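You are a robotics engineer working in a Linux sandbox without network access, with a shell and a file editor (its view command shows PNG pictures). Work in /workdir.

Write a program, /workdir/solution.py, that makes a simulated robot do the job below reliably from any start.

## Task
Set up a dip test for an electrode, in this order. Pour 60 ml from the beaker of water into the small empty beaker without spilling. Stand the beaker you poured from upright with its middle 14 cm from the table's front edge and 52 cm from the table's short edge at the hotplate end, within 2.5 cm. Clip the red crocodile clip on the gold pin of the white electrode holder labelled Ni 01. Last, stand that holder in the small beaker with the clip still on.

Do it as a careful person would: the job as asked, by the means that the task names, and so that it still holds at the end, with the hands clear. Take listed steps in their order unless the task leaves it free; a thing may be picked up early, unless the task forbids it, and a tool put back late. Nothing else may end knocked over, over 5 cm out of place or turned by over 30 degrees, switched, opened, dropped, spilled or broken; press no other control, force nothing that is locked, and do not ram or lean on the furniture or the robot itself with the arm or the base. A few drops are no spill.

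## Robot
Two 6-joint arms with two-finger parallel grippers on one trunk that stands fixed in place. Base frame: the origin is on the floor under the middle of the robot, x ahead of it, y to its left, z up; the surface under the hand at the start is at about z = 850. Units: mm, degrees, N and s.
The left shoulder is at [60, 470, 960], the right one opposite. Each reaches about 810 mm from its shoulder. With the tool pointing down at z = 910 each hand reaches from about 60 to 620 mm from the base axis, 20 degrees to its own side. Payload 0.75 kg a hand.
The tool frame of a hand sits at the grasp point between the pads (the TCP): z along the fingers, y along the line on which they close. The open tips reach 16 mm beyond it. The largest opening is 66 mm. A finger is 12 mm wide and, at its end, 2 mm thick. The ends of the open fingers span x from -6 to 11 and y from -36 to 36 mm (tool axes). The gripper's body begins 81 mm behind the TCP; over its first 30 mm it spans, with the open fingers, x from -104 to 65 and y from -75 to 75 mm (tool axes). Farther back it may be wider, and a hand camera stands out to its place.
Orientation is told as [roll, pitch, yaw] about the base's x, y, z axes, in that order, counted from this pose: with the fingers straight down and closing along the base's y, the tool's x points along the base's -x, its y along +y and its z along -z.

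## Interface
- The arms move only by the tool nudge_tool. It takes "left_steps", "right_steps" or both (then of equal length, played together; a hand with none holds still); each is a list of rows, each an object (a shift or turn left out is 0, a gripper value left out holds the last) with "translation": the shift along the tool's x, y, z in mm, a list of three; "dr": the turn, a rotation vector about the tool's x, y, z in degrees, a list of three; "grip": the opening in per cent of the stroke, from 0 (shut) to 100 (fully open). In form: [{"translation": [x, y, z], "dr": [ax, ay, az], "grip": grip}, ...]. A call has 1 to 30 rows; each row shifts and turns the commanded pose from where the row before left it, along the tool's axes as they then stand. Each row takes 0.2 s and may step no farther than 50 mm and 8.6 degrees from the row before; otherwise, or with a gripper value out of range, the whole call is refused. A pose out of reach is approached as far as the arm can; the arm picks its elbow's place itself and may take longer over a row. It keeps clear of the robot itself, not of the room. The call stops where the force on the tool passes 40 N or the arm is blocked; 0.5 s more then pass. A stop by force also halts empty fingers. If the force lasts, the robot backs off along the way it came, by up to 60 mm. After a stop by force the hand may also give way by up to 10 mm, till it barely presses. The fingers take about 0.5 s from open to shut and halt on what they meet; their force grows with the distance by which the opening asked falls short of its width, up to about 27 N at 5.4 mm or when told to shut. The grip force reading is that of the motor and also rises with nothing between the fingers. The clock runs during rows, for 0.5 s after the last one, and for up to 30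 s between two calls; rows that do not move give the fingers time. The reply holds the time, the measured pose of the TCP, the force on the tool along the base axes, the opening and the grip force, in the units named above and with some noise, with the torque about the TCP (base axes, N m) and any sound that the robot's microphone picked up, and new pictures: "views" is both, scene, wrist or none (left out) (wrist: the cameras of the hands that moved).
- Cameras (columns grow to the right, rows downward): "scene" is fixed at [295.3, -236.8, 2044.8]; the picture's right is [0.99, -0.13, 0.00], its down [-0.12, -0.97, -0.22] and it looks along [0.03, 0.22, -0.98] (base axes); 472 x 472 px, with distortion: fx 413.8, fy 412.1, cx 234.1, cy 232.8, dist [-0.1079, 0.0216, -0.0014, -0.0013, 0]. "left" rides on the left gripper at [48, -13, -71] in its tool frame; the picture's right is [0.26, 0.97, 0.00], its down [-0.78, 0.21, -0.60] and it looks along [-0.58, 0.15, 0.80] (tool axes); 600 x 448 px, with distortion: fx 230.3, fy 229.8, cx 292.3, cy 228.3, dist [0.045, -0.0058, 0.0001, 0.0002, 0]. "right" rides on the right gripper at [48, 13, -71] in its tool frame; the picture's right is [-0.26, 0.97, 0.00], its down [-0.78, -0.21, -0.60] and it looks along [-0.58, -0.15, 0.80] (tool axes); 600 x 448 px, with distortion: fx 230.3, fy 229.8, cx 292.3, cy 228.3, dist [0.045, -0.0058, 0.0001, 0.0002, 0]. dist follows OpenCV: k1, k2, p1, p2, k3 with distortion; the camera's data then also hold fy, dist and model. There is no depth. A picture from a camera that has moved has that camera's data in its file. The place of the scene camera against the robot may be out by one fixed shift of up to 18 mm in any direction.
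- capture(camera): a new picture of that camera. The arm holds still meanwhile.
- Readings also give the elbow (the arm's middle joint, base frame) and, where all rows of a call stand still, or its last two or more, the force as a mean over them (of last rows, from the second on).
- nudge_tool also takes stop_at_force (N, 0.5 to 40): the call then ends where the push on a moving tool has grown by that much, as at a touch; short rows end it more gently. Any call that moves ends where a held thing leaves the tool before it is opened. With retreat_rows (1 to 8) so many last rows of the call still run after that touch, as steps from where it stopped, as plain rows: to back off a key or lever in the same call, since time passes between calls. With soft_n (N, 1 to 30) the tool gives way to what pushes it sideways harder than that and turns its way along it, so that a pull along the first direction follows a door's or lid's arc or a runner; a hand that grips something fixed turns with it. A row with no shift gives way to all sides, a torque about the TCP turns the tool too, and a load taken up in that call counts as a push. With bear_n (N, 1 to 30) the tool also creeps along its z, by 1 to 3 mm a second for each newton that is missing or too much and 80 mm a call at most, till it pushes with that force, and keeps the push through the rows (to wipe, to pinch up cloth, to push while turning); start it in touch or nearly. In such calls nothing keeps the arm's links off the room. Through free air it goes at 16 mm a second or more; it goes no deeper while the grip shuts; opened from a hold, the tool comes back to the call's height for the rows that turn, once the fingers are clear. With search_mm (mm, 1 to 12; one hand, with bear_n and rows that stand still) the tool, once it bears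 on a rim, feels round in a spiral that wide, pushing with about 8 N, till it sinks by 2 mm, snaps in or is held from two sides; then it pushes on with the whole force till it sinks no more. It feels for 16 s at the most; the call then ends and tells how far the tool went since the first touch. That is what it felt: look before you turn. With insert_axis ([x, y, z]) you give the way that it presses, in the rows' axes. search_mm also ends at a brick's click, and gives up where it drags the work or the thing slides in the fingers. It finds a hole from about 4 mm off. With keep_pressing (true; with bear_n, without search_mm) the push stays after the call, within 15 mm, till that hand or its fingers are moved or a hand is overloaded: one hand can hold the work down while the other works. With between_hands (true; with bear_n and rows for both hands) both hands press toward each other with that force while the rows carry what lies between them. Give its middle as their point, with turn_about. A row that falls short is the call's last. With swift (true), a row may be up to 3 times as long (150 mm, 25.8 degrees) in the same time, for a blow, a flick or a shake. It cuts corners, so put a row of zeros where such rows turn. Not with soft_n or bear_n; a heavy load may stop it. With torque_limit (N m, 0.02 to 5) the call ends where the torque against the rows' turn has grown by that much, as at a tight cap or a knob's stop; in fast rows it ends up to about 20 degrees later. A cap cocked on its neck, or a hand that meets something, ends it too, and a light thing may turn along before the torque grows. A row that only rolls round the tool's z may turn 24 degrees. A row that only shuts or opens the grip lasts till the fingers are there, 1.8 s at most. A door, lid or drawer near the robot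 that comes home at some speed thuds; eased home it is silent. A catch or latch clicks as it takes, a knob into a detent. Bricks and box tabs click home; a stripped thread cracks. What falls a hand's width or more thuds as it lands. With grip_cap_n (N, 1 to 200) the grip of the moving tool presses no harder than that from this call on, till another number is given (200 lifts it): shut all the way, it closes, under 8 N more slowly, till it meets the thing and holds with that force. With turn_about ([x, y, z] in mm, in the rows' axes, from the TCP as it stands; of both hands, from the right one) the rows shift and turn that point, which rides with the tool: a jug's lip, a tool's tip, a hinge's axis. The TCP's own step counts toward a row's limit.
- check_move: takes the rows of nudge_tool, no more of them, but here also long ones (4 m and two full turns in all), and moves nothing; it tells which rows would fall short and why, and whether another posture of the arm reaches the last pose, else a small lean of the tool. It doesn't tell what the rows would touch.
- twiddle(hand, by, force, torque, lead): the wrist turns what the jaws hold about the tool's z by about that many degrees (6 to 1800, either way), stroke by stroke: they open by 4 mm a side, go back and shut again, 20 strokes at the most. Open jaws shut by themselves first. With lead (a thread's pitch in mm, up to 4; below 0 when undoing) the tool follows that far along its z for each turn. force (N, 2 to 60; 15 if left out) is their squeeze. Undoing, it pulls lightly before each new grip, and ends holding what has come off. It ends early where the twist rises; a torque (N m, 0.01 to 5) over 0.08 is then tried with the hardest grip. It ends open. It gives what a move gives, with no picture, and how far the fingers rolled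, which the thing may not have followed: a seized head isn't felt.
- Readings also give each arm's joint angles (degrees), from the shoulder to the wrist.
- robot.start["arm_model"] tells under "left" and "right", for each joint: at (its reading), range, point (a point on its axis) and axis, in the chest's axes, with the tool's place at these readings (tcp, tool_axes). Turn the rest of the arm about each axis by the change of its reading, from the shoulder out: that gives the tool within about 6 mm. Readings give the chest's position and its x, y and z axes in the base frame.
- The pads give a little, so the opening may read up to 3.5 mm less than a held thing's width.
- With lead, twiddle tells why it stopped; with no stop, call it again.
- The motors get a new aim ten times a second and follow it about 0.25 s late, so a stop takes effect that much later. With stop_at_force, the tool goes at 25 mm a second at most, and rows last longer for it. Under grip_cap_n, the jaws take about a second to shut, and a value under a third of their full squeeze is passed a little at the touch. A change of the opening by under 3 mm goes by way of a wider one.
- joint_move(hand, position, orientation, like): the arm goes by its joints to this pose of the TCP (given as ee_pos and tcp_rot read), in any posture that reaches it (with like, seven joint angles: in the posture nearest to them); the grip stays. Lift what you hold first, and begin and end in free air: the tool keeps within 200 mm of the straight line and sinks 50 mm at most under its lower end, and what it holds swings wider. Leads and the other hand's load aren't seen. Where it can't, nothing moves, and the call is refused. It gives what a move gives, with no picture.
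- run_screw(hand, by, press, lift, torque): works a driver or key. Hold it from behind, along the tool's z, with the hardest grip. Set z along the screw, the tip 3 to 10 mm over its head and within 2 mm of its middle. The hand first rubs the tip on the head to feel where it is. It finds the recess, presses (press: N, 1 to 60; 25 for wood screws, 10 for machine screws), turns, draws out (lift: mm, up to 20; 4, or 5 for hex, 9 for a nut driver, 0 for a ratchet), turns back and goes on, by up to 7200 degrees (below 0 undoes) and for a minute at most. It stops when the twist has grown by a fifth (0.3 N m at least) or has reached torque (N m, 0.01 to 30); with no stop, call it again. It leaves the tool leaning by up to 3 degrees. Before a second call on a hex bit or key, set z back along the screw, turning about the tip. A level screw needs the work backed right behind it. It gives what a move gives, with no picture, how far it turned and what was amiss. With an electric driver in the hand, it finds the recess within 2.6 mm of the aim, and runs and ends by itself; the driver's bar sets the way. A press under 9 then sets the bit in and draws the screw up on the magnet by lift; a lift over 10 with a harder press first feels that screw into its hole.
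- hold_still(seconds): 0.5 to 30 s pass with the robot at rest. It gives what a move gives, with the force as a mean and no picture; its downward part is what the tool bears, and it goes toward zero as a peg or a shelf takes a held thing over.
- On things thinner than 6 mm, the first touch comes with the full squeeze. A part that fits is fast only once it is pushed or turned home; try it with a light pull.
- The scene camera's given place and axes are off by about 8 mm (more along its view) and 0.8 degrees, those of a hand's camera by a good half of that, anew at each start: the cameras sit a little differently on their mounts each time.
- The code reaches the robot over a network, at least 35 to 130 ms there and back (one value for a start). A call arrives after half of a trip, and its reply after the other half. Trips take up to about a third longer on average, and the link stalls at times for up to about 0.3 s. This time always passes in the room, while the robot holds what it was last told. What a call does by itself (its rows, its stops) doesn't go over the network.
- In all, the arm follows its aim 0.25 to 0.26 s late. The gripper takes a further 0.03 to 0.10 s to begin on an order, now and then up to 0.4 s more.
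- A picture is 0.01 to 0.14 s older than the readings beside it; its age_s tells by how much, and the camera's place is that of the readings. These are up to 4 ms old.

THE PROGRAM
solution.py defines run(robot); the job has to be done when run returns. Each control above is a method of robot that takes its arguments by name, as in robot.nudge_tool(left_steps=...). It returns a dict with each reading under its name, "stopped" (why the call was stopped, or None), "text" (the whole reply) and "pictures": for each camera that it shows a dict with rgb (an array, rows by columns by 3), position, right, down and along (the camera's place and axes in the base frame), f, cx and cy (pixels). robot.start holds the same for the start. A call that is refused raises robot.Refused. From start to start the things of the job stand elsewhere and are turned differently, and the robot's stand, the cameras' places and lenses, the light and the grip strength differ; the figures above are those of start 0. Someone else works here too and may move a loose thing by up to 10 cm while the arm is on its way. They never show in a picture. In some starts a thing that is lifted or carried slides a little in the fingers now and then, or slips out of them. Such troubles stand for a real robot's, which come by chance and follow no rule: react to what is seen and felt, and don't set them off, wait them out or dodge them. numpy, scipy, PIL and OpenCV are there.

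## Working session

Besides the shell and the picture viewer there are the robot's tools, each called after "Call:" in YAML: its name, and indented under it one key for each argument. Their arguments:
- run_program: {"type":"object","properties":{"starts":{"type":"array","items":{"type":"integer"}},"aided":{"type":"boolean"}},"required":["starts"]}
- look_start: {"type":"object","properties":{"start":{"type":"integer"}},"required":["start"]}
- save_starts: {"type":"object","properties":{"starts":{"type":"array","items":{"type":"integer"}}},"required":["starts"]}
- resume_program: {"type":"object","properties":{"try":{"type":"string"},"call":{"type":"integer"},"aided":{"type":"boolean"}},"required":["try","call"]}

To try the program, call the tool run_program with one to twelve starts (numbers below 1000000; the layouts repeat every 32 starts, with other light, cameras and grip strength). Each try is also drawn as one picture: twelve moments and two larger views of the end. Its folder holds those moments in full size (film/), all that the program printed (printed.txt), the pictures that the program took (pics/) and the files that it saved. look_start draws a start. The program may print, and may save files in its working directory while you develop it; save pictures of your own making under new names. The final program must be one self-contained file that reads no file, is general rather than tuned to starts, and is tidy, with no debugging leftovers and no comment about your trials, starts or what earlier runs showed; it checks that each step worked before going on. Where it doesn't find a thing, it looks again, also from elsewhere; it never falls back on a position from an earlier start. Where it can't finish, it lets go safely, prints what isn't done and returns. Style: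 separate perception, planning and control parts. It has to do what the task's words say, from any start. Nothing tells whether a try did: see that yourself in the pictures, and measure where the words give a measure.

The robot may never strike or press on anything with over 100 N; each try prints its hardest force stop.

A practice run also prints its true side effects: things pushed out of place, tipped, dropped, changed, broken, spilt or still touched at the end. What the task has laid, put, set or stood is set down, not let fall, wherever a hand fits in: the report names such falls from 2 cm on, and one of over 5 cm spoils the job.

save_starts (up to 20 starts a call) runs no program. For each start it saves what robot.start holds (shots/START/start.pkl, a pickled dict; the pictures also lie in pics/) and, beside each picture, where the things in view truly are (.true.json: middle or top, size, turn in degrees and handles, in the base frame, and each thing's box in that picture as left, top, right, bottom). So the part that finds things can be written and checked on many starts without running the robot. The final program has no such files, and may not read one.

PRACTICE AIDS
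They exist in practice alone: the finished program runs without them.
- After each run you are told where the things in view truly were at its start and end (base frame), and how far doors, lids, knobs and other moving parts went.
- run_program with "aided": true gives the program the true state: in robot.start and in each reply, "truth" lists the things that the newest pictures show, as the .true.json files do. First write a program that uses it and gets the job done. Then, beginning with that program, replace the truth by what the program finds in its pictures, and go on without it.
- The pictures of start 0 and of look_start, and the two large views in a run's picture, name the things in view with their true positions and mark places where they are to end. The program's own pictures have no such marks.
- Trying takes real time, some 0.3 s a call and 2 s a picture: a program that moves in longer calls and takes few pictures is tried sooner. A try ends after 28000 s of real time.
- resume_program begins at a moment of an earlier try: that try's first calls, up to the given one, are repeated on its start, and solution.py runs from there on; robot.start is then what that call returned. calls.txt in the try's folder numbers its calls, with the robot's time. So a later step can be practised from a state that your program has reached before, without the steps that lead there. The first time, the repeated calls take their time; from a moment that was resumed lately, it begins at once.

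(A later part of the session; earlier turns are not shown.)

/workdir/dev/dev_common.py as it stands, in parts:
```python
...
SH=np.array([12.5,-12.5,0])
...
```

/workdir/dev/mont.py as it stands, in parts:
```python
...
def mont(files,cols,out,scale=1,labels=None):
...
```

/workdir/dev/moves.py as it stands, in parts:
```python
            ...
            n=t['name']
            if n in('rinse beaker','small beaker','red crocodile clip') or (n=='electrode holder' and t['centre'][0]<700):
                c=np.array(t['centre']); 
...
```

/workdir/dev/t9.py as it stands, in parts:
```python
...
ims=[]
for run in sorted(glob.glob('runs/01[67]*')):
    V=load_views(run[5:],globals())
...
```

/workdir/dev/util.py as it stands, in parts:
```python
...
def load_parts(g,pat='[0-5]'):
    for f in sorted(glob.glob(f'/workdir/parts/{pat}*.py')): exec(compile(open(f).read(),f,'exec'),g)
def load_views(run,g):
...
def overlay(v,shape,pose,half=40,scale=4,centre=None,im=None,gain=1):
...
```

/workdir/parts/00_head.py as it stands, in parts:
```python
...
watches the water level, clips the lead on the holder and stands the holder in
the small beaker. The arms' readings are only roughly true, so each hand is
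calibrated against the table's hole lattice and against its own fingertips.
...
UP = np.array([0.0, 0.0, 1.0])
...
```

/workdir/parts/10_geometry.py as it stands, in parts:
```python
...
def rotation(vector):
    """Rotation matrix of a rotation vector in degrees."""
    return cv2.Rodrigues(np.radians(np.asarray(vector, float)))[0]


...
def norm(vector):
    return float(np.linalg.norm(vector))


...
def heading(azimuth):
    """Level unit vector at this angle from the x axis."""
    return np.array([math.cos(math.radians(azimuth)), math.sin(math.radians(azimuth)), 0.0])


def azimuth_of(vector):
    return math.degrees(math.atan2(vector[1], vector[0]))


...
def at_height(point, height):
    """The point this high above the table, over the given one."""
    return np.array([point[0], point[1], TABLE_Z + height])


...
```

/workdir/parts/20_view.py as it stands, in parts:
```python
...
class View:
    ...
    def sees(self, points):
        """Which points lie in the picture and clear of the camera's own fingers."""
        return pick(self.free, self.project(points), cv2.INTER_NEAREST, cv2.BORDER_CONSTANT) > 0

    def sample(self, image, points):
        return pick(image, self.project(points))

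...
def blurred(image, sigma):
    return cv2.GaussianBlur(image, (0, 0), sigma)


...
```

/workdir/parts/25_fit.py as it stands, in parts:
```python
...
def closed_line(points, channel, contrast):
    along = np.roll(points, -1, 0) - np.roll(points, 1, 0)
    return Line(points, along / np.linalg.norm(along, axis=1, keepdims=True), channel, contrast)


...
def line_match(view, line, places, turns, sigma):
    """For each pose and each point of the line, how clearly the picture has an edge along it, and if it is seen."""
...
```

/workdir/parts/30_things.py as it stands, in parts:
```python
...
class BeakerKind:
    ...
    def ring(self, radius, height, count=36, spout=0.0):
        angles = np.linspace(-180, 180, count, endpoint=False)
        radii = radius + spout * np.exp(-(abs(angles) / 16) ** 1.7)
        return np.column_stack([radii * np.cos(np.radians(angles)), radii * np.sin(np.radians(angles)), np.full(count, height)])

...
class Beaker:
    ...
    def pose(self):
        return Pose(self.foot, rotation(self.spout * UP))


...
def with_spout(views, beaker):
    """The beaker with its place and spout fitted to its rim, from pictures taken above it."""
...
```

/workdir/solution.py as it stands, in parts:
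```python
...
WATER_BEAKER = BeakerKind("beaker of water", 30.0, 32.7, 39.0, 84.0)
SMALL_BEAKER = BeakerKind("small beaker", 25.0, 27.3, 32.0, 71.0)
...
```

View /workdir/view/a.png

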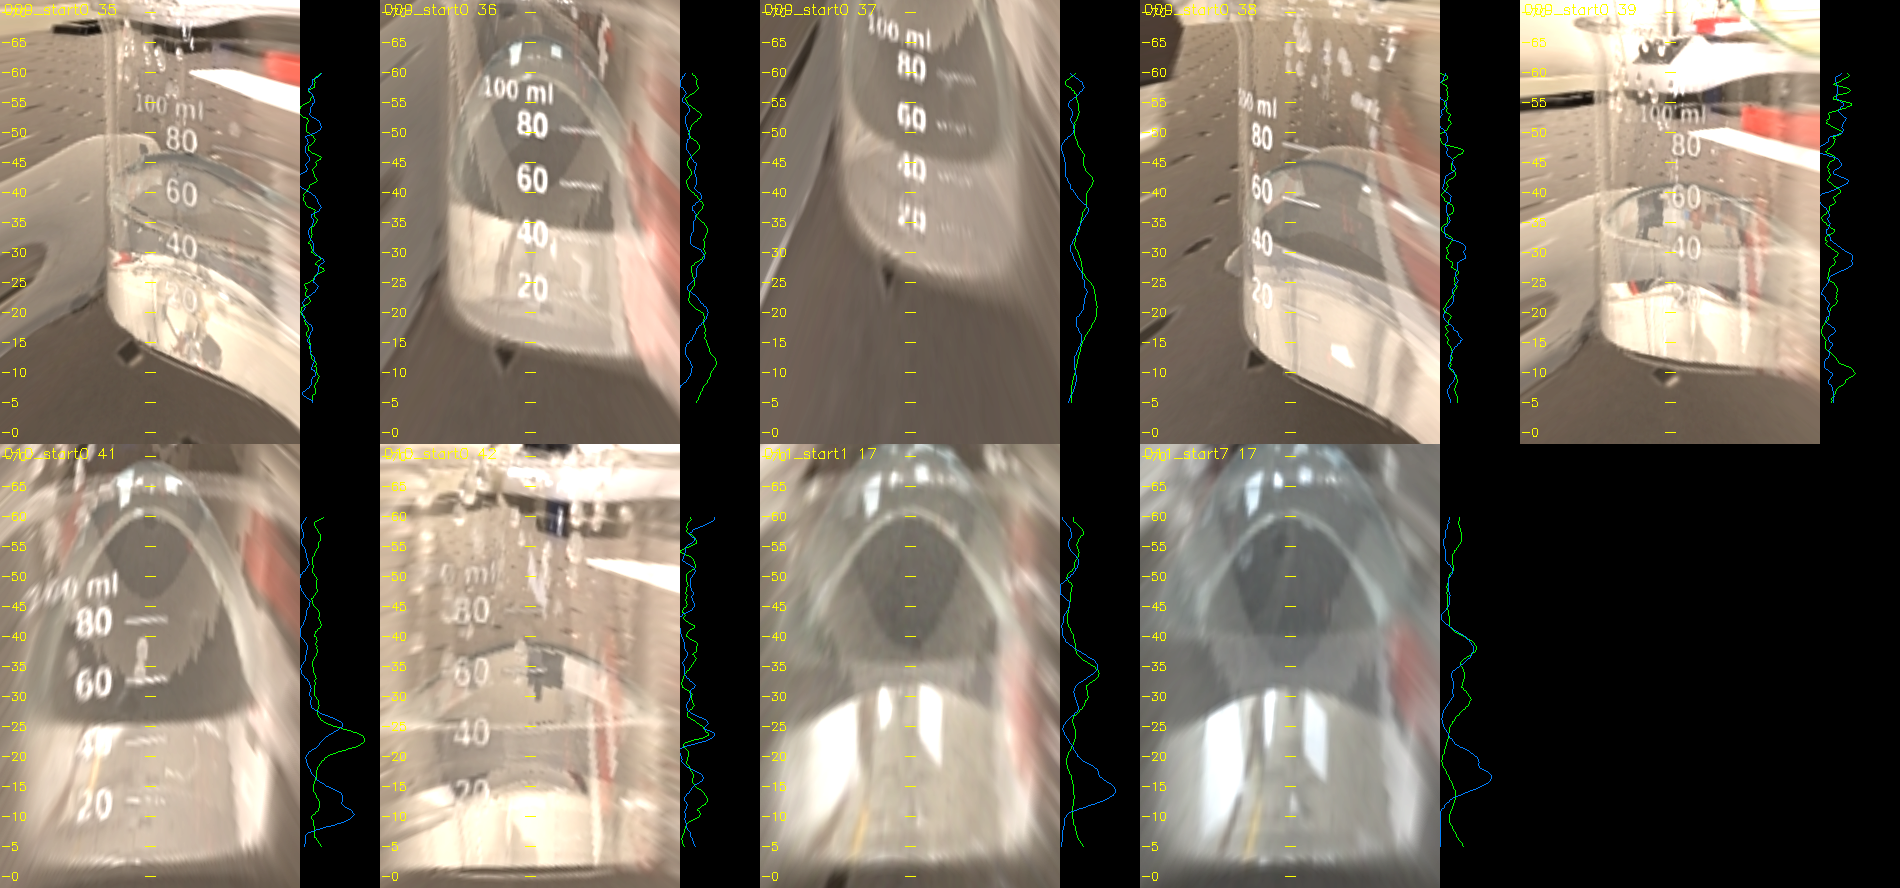

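```bash
cd /workdir && cat > dev/t8.py <<'E'
import sys; sys.path.insert(0,'dev')
from util import *; from mont import mont
load_parts(globals(),'[0-3]'); SH=np.array([12.5,-11.8,0])
A={0:[],1:[]}
for run in sorted(glob.glob('runs/01[67]*')):
    V=load_views(run[5:],globals())
    for j,(i,n,k) in enumerate(((6,'rinse beaker',WATER_BEAKER),(7,'small beaker',SMALL_BEAKER))):
        t=V[i].d['truth'][n]; c=at_height(np.array(t['centre'])+SH,0)
        b,_=with_spout(V[:8],Beaker(k,c))
        for v in V[:8]:
            e=v.pose.pos-b.foot; d=norm(e[:2])
            if not 90<d<200: continue
            r=np.arange(18,40,.1); h=np.arange(90,-6,-.2)
            for sg in (1,-1):
                a=azimuth_of(e)+sg*np.degrees(np.arccos(k.radius/d))
                P=b.foot+r[:,None]*heading(a)+h[:,None,None]*UP
                if v.sees(P).mean()>.99:
                    im=v.sample(v.channels['light'],P); A[j].append(im-np.median(im[:,-30:],1,keepdims=True))
ims=[]
for j in A:
    m=np.median(A[j],0); print(len(A[j])); print(np.round(np.c_[r,m[150:300].mean(0)][::5].T,2))
    ims.append(cv2.cvtColor(np.clip(60+500*m,0,255).astype(np.uint8),8))
    for rr in range(18,40,4): cv2.putText(ims[-1],'|'+str(rr),((rr-18)*10-2,10),0,.35,(0,255,255))
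    for hh in range(0,90,10): cv2.putText(ims[-1],'-'+str(hh),(195,(90-hh)*5+3),0,.35,(0,255,255))
mont(ims,2,'view/a.png',2)
E
python dev/t8.py; grep -il "spil" runs/0{09,10,11}*/* 2>/dev/null | head; ls runs/011_start0
```

```text
65
[[18.   18.5  19.   19.5  20.   20.5  21.   21.5  22.   22.5  23.   23.5  24.   24.5  25.   25.5  26.   26.5  27.   27.5  28.   28.5  29.   29.5  30.   30.5  31.
  31.5  32.   32.5  33.   33.5  34.   34.5  35.   35.5  36.   36.5  37.   37.5  38.   38.5  39.   39.5 ]
 [ 0.23  0.24  0.25  0.26  0.27  0.28  0.28  0.29  0.3   0.31  0.32  0.33  0.33  0.34  0.34  0.35  0.34  0.35  0.34  0.34  0.33  0.33  0.3   0.26  0.2   0.13  0.06
   0.01 -0.   -0.01 -0.01 -0.01 -0.01 -0.01 -0.   -0.   -0.   -0.   -0.   -0.   -0.    0.    0.    0.  ]]
24
[[18.   18.5  19.   19.5  20.   20.5  21.   21.5  22.   22.5  23.   23.5  24.   24.5  25.   25.5  26.   26.5  27.   27.5  28.   28.5  29.   29.5  30.   30.5  31.
  31.5  32.   32.5  33.   33.5  34.   34.5  35.   35.5  36.   36.5  37.   37.5  38.   38.5  39.   39.5 ]
 [ 0.19  0.2   0.21  0.23  0.25  0.27  0.3   0.32  0.34  0.36  0.36  0.34  0.29  0.25  0.2   0.15  0.1   0.06  0.05  0.03  0.01  0.   -0.   -0.   -0.   -0.   -0.
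  -0.    0.    0.   -0.   -0.   -0.   -0.   -0.   -0.   -0.   -0.   -0.   -0.    0.    0.    0.   -0.  ]]
calls.txt
film
film.png
pics
printed.txt
solution.py
views.pkl
```

View /workdir/view/a.png

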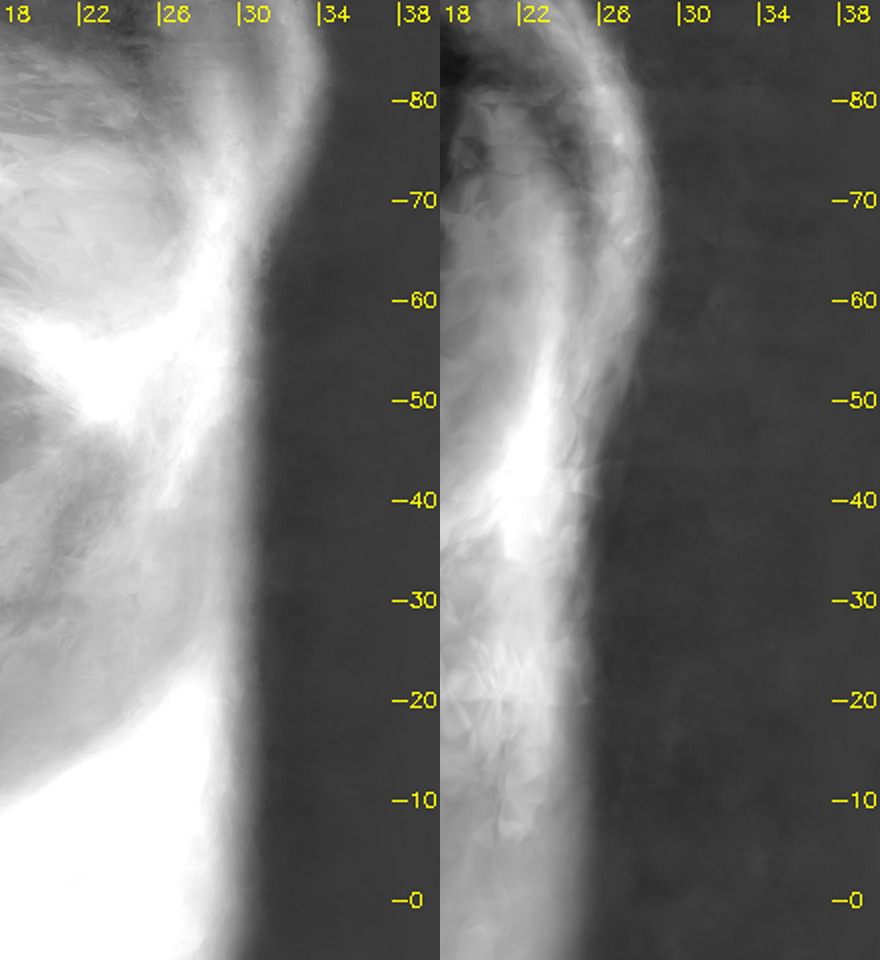

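```bash
cd /workdir && cat dev/moves.py; python dev/moves.py runs/011_start0 runs/017_start23 runs/017_start31 2>&1 | tail -20; cat > dev/layouts.py <<'E'
import json,glob,pickle,numpy as np
def layouts():
    out=[]
    for s in range(32):
        T={}
        for f in sorted(glob.glob(f'/workdir/shots/{s}/pics/*.true.json')):
            d=json.load(open(f)); d=d if isinstance(d,list) else d.get('things',d)
            for t in d:
                if not(t['name']=='electrode holder' and t['centre'][0]>700): T[t['name']]=t
        out.append(T)
    return out
if __name__=='__main__':
    for s,T in enumerate(layouts()):
        e=np.array(T['optical table front edge']['top'][:2]); 
        g=lambda n:(T[n]['centre'][:2],int(T[n]['yaw'])) if n in T else None
        h=np.array(e)+[66,-170]
        print(s,e,g('rinse beaker'),g('small beaker'),'rel holder',np.array(T['small beaker']['centre'][:2])-h, 'rel goal',np.array(T['small beaker']['centre'][:2])-e-[6,100],g('electrode holder'))
E
python dev/layouts.py
```

```text
import pickle,sys,numpy as np
for r in sys.argv[1:]:
    R=pickle.load(open(f'runs/{r}/rec.pkl','rb')); last={}; 
    for i,(k,d) in enumerate(R):
        if 't' in d: st=d
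        for t in d.get('truth') or []:
            n=t['name']
            if n in('rinse beaker','small beaker','red crocodile clip') or (n=='electrode holder' and t['centre'][0]<700):
                c=np.array(t['centre']); 
                dist=lambda s:int(np.linalg.norm(np.array(s['left_ee_pos'])-last[n][0])),lambda s:int(np.linalg.norm(np.array(s['right_ee_pos'])-last[n][0]))
                if n in last and np.linalg.norm(c-last[n][0])>3 and min(dist[0](last[n][2]),dist[1](last[n][2]))>60:
                    print(r,n,last[n][0],'->',c,'calls',last[n][1],i,[(j,round(R[j][1]['t']),dist[0](R[j][1]),dist[1](R[j][1])) for j in range(max(0,last[n][1]-6),i+1) if 't' in R[j][1]])
                last[n]=(c,i,st)
Traceback (most recent call last):
  File "/workdir/dev/moves.py", line 3, in <module>
    R=pickle.load(open(f'runs/{r}/rec.pkl','rb')); last={};
                  ~~~~^^^^^^^^^^^^^^^^^^^^^^^^^^
FileNotFoundError: [Errno 2] No such file or directory: 'runs/runs/011_start0/rec.pkl'
0 [325.  80.] ([454.0, 157.0], -161) ([422.0, 42.0], 31) rel holder [ 31. 132.] rel goal [  91. -138.] ([391.0, -90.0], -90)
1 [425.  80.] ([550.0, 130.0], -90) ([461.0, 96.0], 125) rel holder [-30. 186.] rel goal [ 30. -84.] ([491.0, -90.0], -90)
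2 [375.  80.] ([494.0, 243.0], -51) ([391.0, 64.0], -81) rel holder [-50. 154.] rel goal [  10. -116.] ([441.0, -90.0], -90)
3 [325.  80.] ([444.0, 252.0], 39) ([343.0, 26.0], 62) rel holder [-48. 116.] rel goal [  12. -154.] ([391.0, -90.0], -90)
4 [375. 130.] ([481.0, 176.0], -124) ([373.0, 31.0], 78) rel holder [-68.  71.] rel goal [  -8. -199.] ([441.0, -40.0], -90)
5 [375.  30.] ([502.0, 155.0], 13) ([433.0, -41.0], 11) rel holder [-8. 99.] rel goal [  52. -171.] ([441.0, -140.0], -90)
6 [425.  30.] ([548.0, 121.0], -134) ([521.0, -83.0], -154) rel holder [30. 57.] rel goal [  90. -213.] ([491.0, -140.0], -90)
7 [375.  30.] ([499.0, 94.0], -92) ([425.0, -29.0], -71) rel holder [-16. 111.] rel goal [  44. -159.] ([441.0, -140.0], -90)
8 [325.  80.] ([451.0, 157.0], -174) ([421.0, -21.0], -152) rel holder [30. 69.] rel goal [  90. -201.] ([391.0, -90.0], -90)
9 [375.  80.] ([462.0, 191.0], 17) ([437.0, 84.0], 169) rel holder [ -4. 174.] rel goal [ 56. -96.] ([441.0, -90.0], -90)
10 [425.  80.] ([481.0, 123.0], 96) ([367.0, 66.0], -100) rel holder [-124.  156.] rel goal [ -64. -114.] ([491.0, -90.0], -90)
11 [375.  30.] ([509.0, 95.0], 115) ([413.0, 14.0], 159) rel holder [-28. 154.] rel goal [  32. -116.] ([441.0, -140.0], -90)
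12 [375.  30.] ([473.0, 142.0], 91) ([452.0, -6.0], -67) rel holder [ 11. 134.] rel goal [  71. -136.] ([441.0, -140.0], -90)
13 [375.  80.] ([464.0, 191.0], 83) ([410.0, -20.0], -15) rel holder [-31.  70.] rel goal [  29. -200.] ([441.0, -90.0], -90)
14 [325.  80.] ([456.0, 255.0], 83) ([382.0, 72.0], 169) rel holder [ -9. 162.] rel goal [  51. -108.] ([391.0, -90.0], -90)
15 [375.  30.] ([454.0, 220.0], 118) ([360.0, 30.0], 173) rel holder [-81. 170.] rel goal [ -21. -100.] ([441.0, -140.0], -90)
16 [425.  80.] ([496.0, 213.0], 70) ([477.0, 10.0], -148) rel holder [-14. 100.] rel goal [  46. -170.] ([491.0, -90.0], -90)
17 [375.  30.] ([503.0, 144.0], 95) ([443.0, -34.0], 17) rel holder [  2. 106.] rel goal [  62. -164.] ([441.0, -140.0], -90)
18 [375.  80.] ([505.0, 166.0], 15) ([390.0, 74.0], -51) rel holder [-51. 164.] rel goal [   9. -106.] ([441.0, -90.0], -90)
19 [425.  80.] ([493.0, 148.0], -3) ([421.0, 18.0], 178) rel holder [-70. 108.] rel goal [ -10. -162.] ([491.0, -90.0], -90)
20 [425.  80.] ([539.0, 224.0], -148) ([516.0, -26.0], 172) rel holder [25. 64.] rel goal [  85. -206.] ([491.0, -90.0], -90)
21 [375.  80.] ([478.0, 225.0], -107) ([393.0, 36.0], 75) rel holder [-48. 126.] rel goal [  12. -144.] ([441.0, -90.0], -90)
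22 [425.  80.] ([555.0, 143.0], -106) ([475.0, 20.0], 80) rel holder [-16. 110.] rel goal [  44. -160.] ([491.0, -90.0], -90)
23 [375.  30.] ([428.0, 68.0], 173) ([324.0, -25.0], 141) rel holder [-117.  115.] rel goal [ -57. -155.] ([441.0, -140.0], -90)
24 [375.  80.] ([490.0, 202.0], 154) ([382.0, 81.0], -167) rel holder [-59. 171.] rel goal [  1. -99.] ([441.0, -90.0], -90)
25 [375.  80.] ([492.0, 214.0], -165) ([473.0, 23.0], -132) rel holder [ 32. 113.] rel goal [  92. -157.] ([441.0, -90.0], -90)
26 [375. 130.] ([434.0, 195.0], -148) ([322.0, 131.0], -59) rel holder [-119.  171.] rel goal [-59. -99.] ([441.0, -40.0], -90)
27 [375.  30.] ([447.0, 200.0], 62) ([409.0, 35.0], -84) rel holder [-32. 175.] rel goal [ 28. -95.] ([441.0, -140.0], -90)
28 [375. 130.] ([506.0, 271.0], -135) ([463.0, 82.0], -40) rel holder [ 22. 122.] rel goal [  82. -148.] ([441.0, -40.0], -90)
29 [375.  80.] ([494.0, 177.0], -49) ([449.0, 68.0], 153) rel holder [  8. 158.] rel goal [  68. -112.] ([441.0, -90.0], -90)
30 [375.  80.] ([420.0, 230.0], -105) ([358.0, 25.0], -140) rel holder [-83. 115.] rel goal [ -23. -155.] ([441.0, -90.0], -90)
31 [325. 130.] ([402.0, 236.0], 33) ([386.0, 24.0], -68) rel holder [-5. 64.] rel goal [  55. -206.] ([391.0, -40.0], -90)
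```

```bash
cd /workdir && python dev/moves.py 017_start23 017_start31 2>&1 | tail; python - <<'E'
import sys; sys.path.insert(0,'dev')
from layouts import *
L=layouts()
for n in ('rinse beaker','small beaker'):
    print(n,[(s,L[s][n]['centre'][:2]) for s in (0,)])
print(L[0].keys())
import pickle
for d in pickle.load(open('runs/011_start0/views.pkl','rb')): print(d['tag'],d.get('small'))
d=pickle.load(open('shots/0/start.pkl','rb')); print(d.keys())
E
```

```text
017_start23 small beaker [324. -25. 886.] -> [423. -38. 886.] calls 28 29 [(23, 39, 500, 189), (25, 41, 500, 244), (27, 43, 500, 124), (29, 46, 500, 198)]
017_start31 small beaker [386.  24. 886.] -> [450.  20. 886.] calls 28 29 [(23, 39, 446, 188), (25, 40, 446, 271), (27, 43, 446, 117), (29, 47, 446, 97)]
rinse beaker [(0, [454.0, 157.0])]
small beaker [(0, [422.0, 42.0])]
dict_keys(['rinse beaker', 'small beaker', 'optical table front edge', 'red crocodile clip', 'electrode holder'])
prepleft None
prepleft None
prepleft None
prepright None
prepright None
prepright None
pre None
pre None
gripped None
lifted None
watch [434.5  29.5 886. ]
L30 None
pour30 [436.5  23.5 886. ]
pour56 [434.5  29.5 886. ]
held0 [434.5  29.5 886. ]
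held1 [434.5  29.5 886. ]
L56 None
after [434.5  29.5 886. ]
dict_keys(['stopped', 'text', 't', 'left_ee_pos', 'left_tcp_rot', 'left_wrist_force', 'left_moment', 'left_grip_width', 'left_grasp_force', 'left_joint angles', 'left_elbow', 'right_ee_pos', 'right_tcp_rot', 'right_wrist_force', 'right_moment', 'right_grip_width', 'right_grasp_force', 'right_joint angles', 'right_elbow', 'chest position', 'chest axes', 'pictures', 'arm_model'])
```

```bash
cd /workdir && cat > dev/t8.py <<'E'
import sys; sys.path.insert(0,'dev')
from util import *; from mont import mont
load_parts(globals(),'[0-3]'); SH=np.array([12.5,-11.8,0])
rows=[]
for run in sorted(glob.glob('runs/01[67]*')):
    V=load_views(run[5:],globals())
    k=WATER_BEAKER; t=V[6].d['truth']['rinse beaker']; c=at_height(np.array(t['centre'])+SH,0)
    b,_=with_spout(V[:8],Beaker(k,c)); hs=np.arange(5,78,.25); P=[]
    for v in V[:8]:
        line=closed_line(k.ring(28.4,0,72),'light',.05)
        m,seen=line_match(v,line,b.foot+hs[:,None]*UP,np.tile(np.eye(3),(len(hs),1,1)),.5)
        P.append(m.mean(1))
    p=np.sum(P,0); o=np.argsort(-p*(p==ndimage.maximum_filter1d(p,15)))[:3]
    print(run,hs[o],p[o],[float(hs[x.argmax()]) for x in P if x.max()>.1])
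E
python dev/t8.py
```

```text
runs/016_start2 [60.   21.75  5.  ] [1.14 1.12 0.99] [5.0, 60.75, 59.75, 20.25, 58.75]
runs/016_start6 [57.5  25.75  5.  ] [1.17 1.16 1.13] [5.0, 24.75, 57.5, 57.5, 21.75]
runs/017_start1 [ 5.   58.25 24.75] [1.38 1.22 1.12] [58.25, 5.0, 5.0, 5.0, 22.25]
runs/017_start10 [ 5.  60.5 24. ] [1.67 1.51 1.26] [5.0, 5.0, 61.0, 5.0, 5.0, 19.5, 61.0]
runs/017_start14 [ 5. 61. 23.] [1.67 1.55 1.53] [5.0, 5.0, 21.75, 58.75, 5.0, 20.75]
runs/017_start20 [ 5.   58.5  22.75] [1.26 1.09 1.02] [5.0, 21.25, 59.0, 58.75, 21.0]
runs/017_start23 [61.   22.75  5.  ] [1.83 1.41 1.3 ] [59.25, 29.25, 60.5, 63.75, 5.0, 21.75, 60.5]
runs/017_start26 [60.  22.5  5. ] [1.83 1.75 1.58] [59.75, 5.0, 59.75, 59.5, 60.25, 22.5, 5.0]
runs/017_start28 [ 5.   58.75 26.5 ] [1.83 1.76 1.29] [5.0, 5.0, 22.0, 59.0, 5.0, 21.75, 58.75]
runs/017_start3 [ 5.   23.5  60.25] [1.62 1.52 1.39] [5.0, 5.0, 56.0, 25.75, 5.0, 18.25]
runs/017_start31 [21.  5. 61.] [1.46 1.39 1.38] [61.5, 20.5, 5.0, 60.75, 63.25, 19.75, 5.0]
runs/017_start4 [ 5.   59.75 22.  ] [1.59 1.54 1.45] [5.0, 5.0, 61.0, 60.0, 22.0, 20.75, 5.0]
runs/017_start5 [ 5.   60.75 23.75] [1.84 1.73 1.51] [5.0, 5.25, 61.0, 23.75, 5.0, 20.5, 59.25]
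runs/017_start8 [ 5. 59. 23.] [1.66 1.6  1.52] [5.0, 5.0, 56.0, 21.5, 20.5, 19.0, 58.75]
```

```bash
cd /workdir && cat > dev/t8.py <<'E'
import sys; sys.path.insert(0,'dev')
from util import *; from mont import mont
load_parts(globals(),'[0-3]'); SH=np.array([12.5,-11.8,0])
def prof(v,b,hs,wr,r):
    k=b.kind; ring=k.ring(r,0,72)@rotation(azimuth_of(v.pose.pos-b.foot)*UP).T; own=k.ring(1,0,72)[:,0]
    P=b.foot+ring+hs[:,None,None]*UP
    e=v.pose.pos-at_height(b.foot,40); d=1.3*norm(e)/230/(norm(e[:2])/norm(e))
    I=blurred(v.channels['light']-wr*v.channels['red'],.8)
    s=v.sample(I,P-d*UP)-v.sample(I,P+d*UP); s=v.sees(P)*s/(abs(s)+.06)
    return s[:,own>.3].mean(1),s[:,own<-.3].mean(1)
if __name__=='__main__':
  ims=[]
  for run in sorted(glob.glob('runs/01[67]*')):
    V=load_views(run[5:],globals())
    k=WATER_BEAKER; t=V[6].d['truth']['rinse beaker']; c=at_height(np.array(t['centre'])+SH,0)
    b,_=with_spout(V[:8],Beaker(k,c)); hs=np.arange(8,76,.25)
    W=[v for v in V[:8] if 70<norm((v.pose.pos-b.foot)[:2])<260 and v.sees(b.foot+k.ring(30,60)).mean()>.9]
    print(run,len(W),end=' ')
    for wr in (0,3):
        P=np.array([prof(v,b,hs,wr,28.4) for v in W]); p=P.mean((0,1)); o=np.argsort(-p*(p==ndimage.maximum_filter1d(p,15)))[:2]
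        print(hs[o],p[o],hs[P.mean(0).argmax(1)],end=' | ')
    print(hs[P.mean(1).argmax(1)])
    v=min(W,key=lambda v:norm(v.pose.pos-b.foot)); ims.append(cv2.rotate(overlay(v,[],[],60,3,at_height(b.foot,45),gain=1.4),cv2.ROTATE_180))
  mont(ims[:10],5,'view/a.png')
E
python dev/t8.py
```

```text
runs/016_start2 3 [59.25 31.5 ] [0.37 0.3 ] [36.5  56.25] | [60.25 31.75] [0.43 0.27] [35.25 60.  ] | [61.25 59.75 59.  ]
runs/016_start6 3 [56.25 30.25] [0.28 0.25] [34.   55.75] | [61. 30.] [0.23 0.22] [34.   56.75] | [62.   59.   57.75]
runs/017_start1 1 [33.   51.75] [0.34 0.19] [33.5 56. ] | [33.25 61.5 ] [0.32 0.2 ] [33.75 59.5 ] | [33.25]
runs/017_start10 2 [30.25 38.75] [0.21 0.18] [33.   55.25] | [61. 30.] [0.22 0.2 ] [31.5 60.5] | [34.   61.25]
runs/017_start14 4 [60.75 32.  ] [0.42 0.35] [34.5 60.5] | [61.75 32.25] [0.49 0.34] [34.25 62.25] | [61.5  30.25 62.25 61.  ]
runs/017_start20 2 [36.25 51.75] [0.3  0.21] [37.   53.25] | [36.25 64.  ] [0.31 0.22] [37. 64.] | [29.75 36.75]
runs/017_start23 3 [59.5  30.75] [0.4 0.2] [75.75 60.  ] | [59.5  30.75] [0.43 0.19] [75.75 60.25] | [32.  66.5 59.5]
runs/017_start26 6 [30. 59.] [0.25 0.23] [75.75 55.75] | [59.75 30.  ] [0.3  0.24] [41.75 58.75] | [57.5  30.   45.25 59.75 59.   59.5 ]
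runs/017_start28 4 [31.5  56.75] [0.33 0.31] [35.75 56.  ] | [59.5 31.5] [0.34 0.31] [35.5  63.75] | [59.25 30.25 56.25 59.25]
runs/017_start3 3 [30.75 40.  ] [0.27 0.21] [41.  53.5] | [62.25 30.75] [0.3  0.24] [41.   56.75] | [61.75 30.75 60.25]
runs/017_start31 3 [60.   31.25] [0.35 0.24] [75.75 60.  ] | [61.  30.5] [0.39 0.24] [75.75 61.5 ] | [59.5  43.5  59.25]
runs/017_start4 5 [56.75 31.25] [0.29 0.25] [34.25 56.  ] | [58.   31.25] [0.26 0.21] [34.25 57.75] | [58.25 30.75 57.75 59.   58.25]
runs/017_start5 3 [31.   59.75] [0.33 0.32] [41.   56.75] | [61. 31.] [0.35 0.33] [29.5 59.5] | [30.25 61.25 60.75]
runs/017_start8 6 [56.5  31.25] [0.29 0.21] [37.75 55.25] | [57.75 36.5 ] [0.27 0.19] [36.25 57.25] | [56.   33.   30.5  58.5  31.25 60.25]
```

View /workdir/view/a.png

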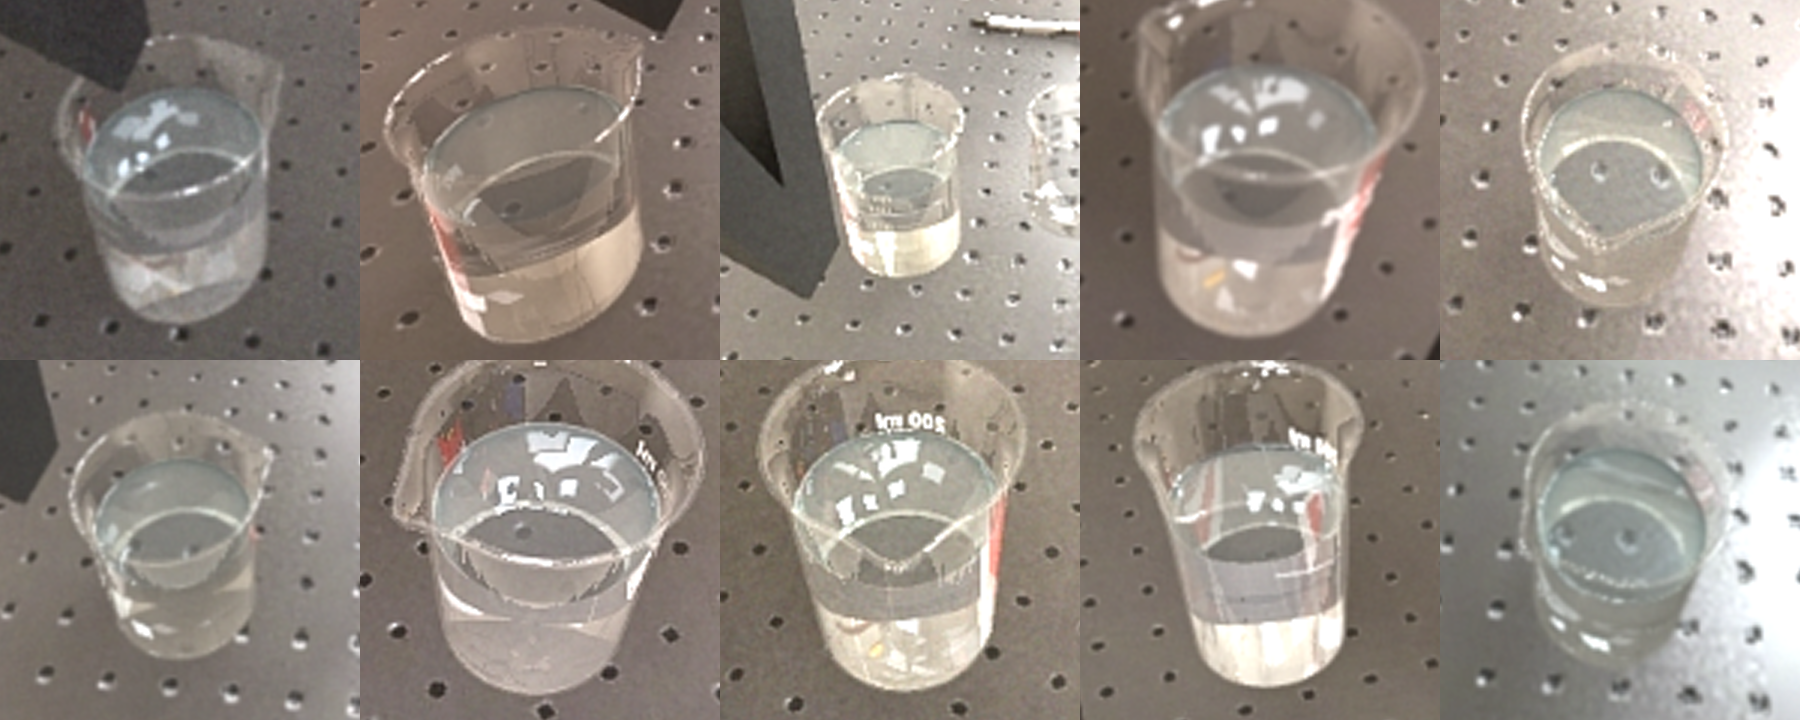

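```bash
cd /workdir && cat > dev/t8.py <<'E'
import sys; sys.path.insert(0,'dev')
from util import *; from mont import mont
load_parts(globals(),'[0-3]'); SH=np.array([12.5,-11.8,0])
hs=np.arange(8,76,.25); rows=[]; curves=[]
for run in sorted(glob.glob('runs/01[67]*')):
    V=load_views(run[5:],globals())
    k=WATER_BEAKER; t=V[6].d['truth']['rinse beaker']; c=at_height(np.array(t['centre'])+SH,0)
    b,_=with_spout(V[:8],Beaker(k,c))
    W=[v for v in V[:13] if 70<norm((v.pose.pos-b.foot)[:2])<230 and v.sees(b.foot+k.ring(30,60)).mean()>.9]
    for v in W:
        ring=k.ring(28.4,0,72); ring=ring[ring[:,0]<-4]@rotation(azimuth_of(v.pose.pos-b.foot)*UP).T
        P=b.foot+ring+hs[:,None,None]*UP; e=v.pose.pos-at_height(b.foot,60)
        R=-v.sample(blurred(v.channels['red'],.7),P); L=v.sample(blurred(v.channels['light'],.7),P)
        r=R.mean(1); l=np.median(L,1)
        d=-np.gradient(ndimage.gaussian_filter1d(r,3))*4; dl=-np.gradient(ndimage.gaussian_filter1d(l,3))*4
        print(run[5:],'d %3.0f el %2.0f'%(norm(e),np.degrees(np.arcsin(e[2]/norm(e)))),hs[d.argmax()],'%.3f'%d.max(),'2nd %.3f'%d[abs(hs-hs[d.argmax()])>6].max(),hs[r.argmax()],hs[160:][dl[160:].argmax()])
        curves.append((r-r[-20:].mean(),l-l[-20:].mean()))
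im=np.zeros((700,1400,3),np.uint8)
for r,l in curves:
    cv2.polylines(im,[np.c_[(hs-8)*20,300-r*1800].astype(np.int32)],False,(255,200,100)); cv2.polylines(im,[np.c_[(hs-8)*20,600-l*500].astype(np.int32)],False,(200,200,200))
for h in range(10,76,5): cv2.putText(im,'|%d'%h,((h-8)*20-2,690),0,.5,(0,255,255))
cv2.imwrite('view/a.png',im)
E
python dev/t8.py
```

```text
016_start2 d 281 el 47 60.75 0.014 2nd 0.001 56.5 56.25
016_start2 d 247 el 51 61.25 0.012 2nd 0.003 56.0 60.75
016_start2 d 265 el 35 60.5 0.016 2nd 0.002 57.5 60.75
016_start6 d 263 el 44 61.25 0.013 2nd 0.001 57.75 57.0
016_start6 d 267 el 38 60.0 0.011 2nd 0.004 57.5 56.25
017_start10 d 199 el 46 61.5 0.016 2nd 0.002 58.0 61.75
017_start14 d 364 el 52 62.5 0.008 2nd 0.002 54.5 61.5
017_start14 d 253 el 62 62.0 0.007 2nd 0.001 56.25 57.0
017_start14 d 306 el 51 62.0 0.010 2nd 0.002 55.0 61.75
017_start20 d 271 el 55 61.5 0.008 2nd 0.001 56.0 56.25
017_start23 d 340 el 57 61.5 0.008 2nd 0.004 54.25 62.25
017_start23 d 223 el 69 62.25 0.012 2nd 0.002 56.5 63.0
017_start23 d 186 el 52 61.0 0.024 2nd 0.002 56.25 61.5
017_start26 d 334 el 57 62.25 0.008 2nd 0.005 55.5 62.75
017_start26 d 302 el 50 61.0 0.009 2nd 0.002 55.75 62.75
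017_start26 d 288 el 51 61.0 0.007 2nd 0.002 56.25 56.0
017_start26 d 258 el 52 60.75 0.027 2nd 0.001 57.75 61.5
017_start26 d 262 el 62 61.5 0.010 2nd 0.005 56.0 62.5
017_start26 d 205 el 46 61.0 0.017 2nd 0.003 57.75 62.0
017_start28 d 325 el 46 60.75 0.011 2nd 0.002 56.75 56.25
017_start28 d 257 el 62 62.75 0.007 2nd 0.002 56.5 61.75
017_start28 d 255 el 36 60.75 0.016 2nd 0.004 58.25 66.25
017_start3 d 291 el 52 60.75 0.010 2nd 0.002 55.25 55.25
017_start3 d 250 el 61 61.25 0.006 2nd 0.002 54.5 51.5
017_start3 d 291 el 52 61.5 0.011 2nd 0.003 54.0 61.5
017_start31 d 330 el 62 63.5 0.008 2nd 0.003 54.0 63.5
017_start31 d 294 el 53 61.0 0.007 2nd 0.002 54.25 63.25
017_start31 d 259 el 67 63.5 0.009 2nd 0.003 55.5 64.5
017_start4 d 361 el 52 62.0 0.008 2nd 0.004 55.0 59.75
017_start4 d 297 el 49 61.25 0.006 2nd 0.001 56.75 56.75
017_start4 d 268 el 51 60.5 0.016 2nd 0.003 55.75 61.75
017_start4 d 286 el 55 61.5 0.010 2nd 0.003 55.5 61.25
017_start4 d 244 el 38 60.75 0.016 2nd 0.005 58.25 62.5
017_start5 d 304 el 51 62.0 0.010 2nd 0.001 56.0 62.25
017_start5 d 243 el 38 61.0 0.023 2nd 0.004 59.0 60.75
017_start8 d 309 el 46 62.75 0.004 2nd 0.002 57.75 56.75
017_start8 d 267 el 52 61.0 0.014 2nd 0.004 55.5 62.0
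017_start8 d 287 el 55 61.25 0.008 2nd 0.003 54.75 61.75
017_start8 d 228 el 42 61.0 0.018 2nd 0.003 58.25 61.75
```

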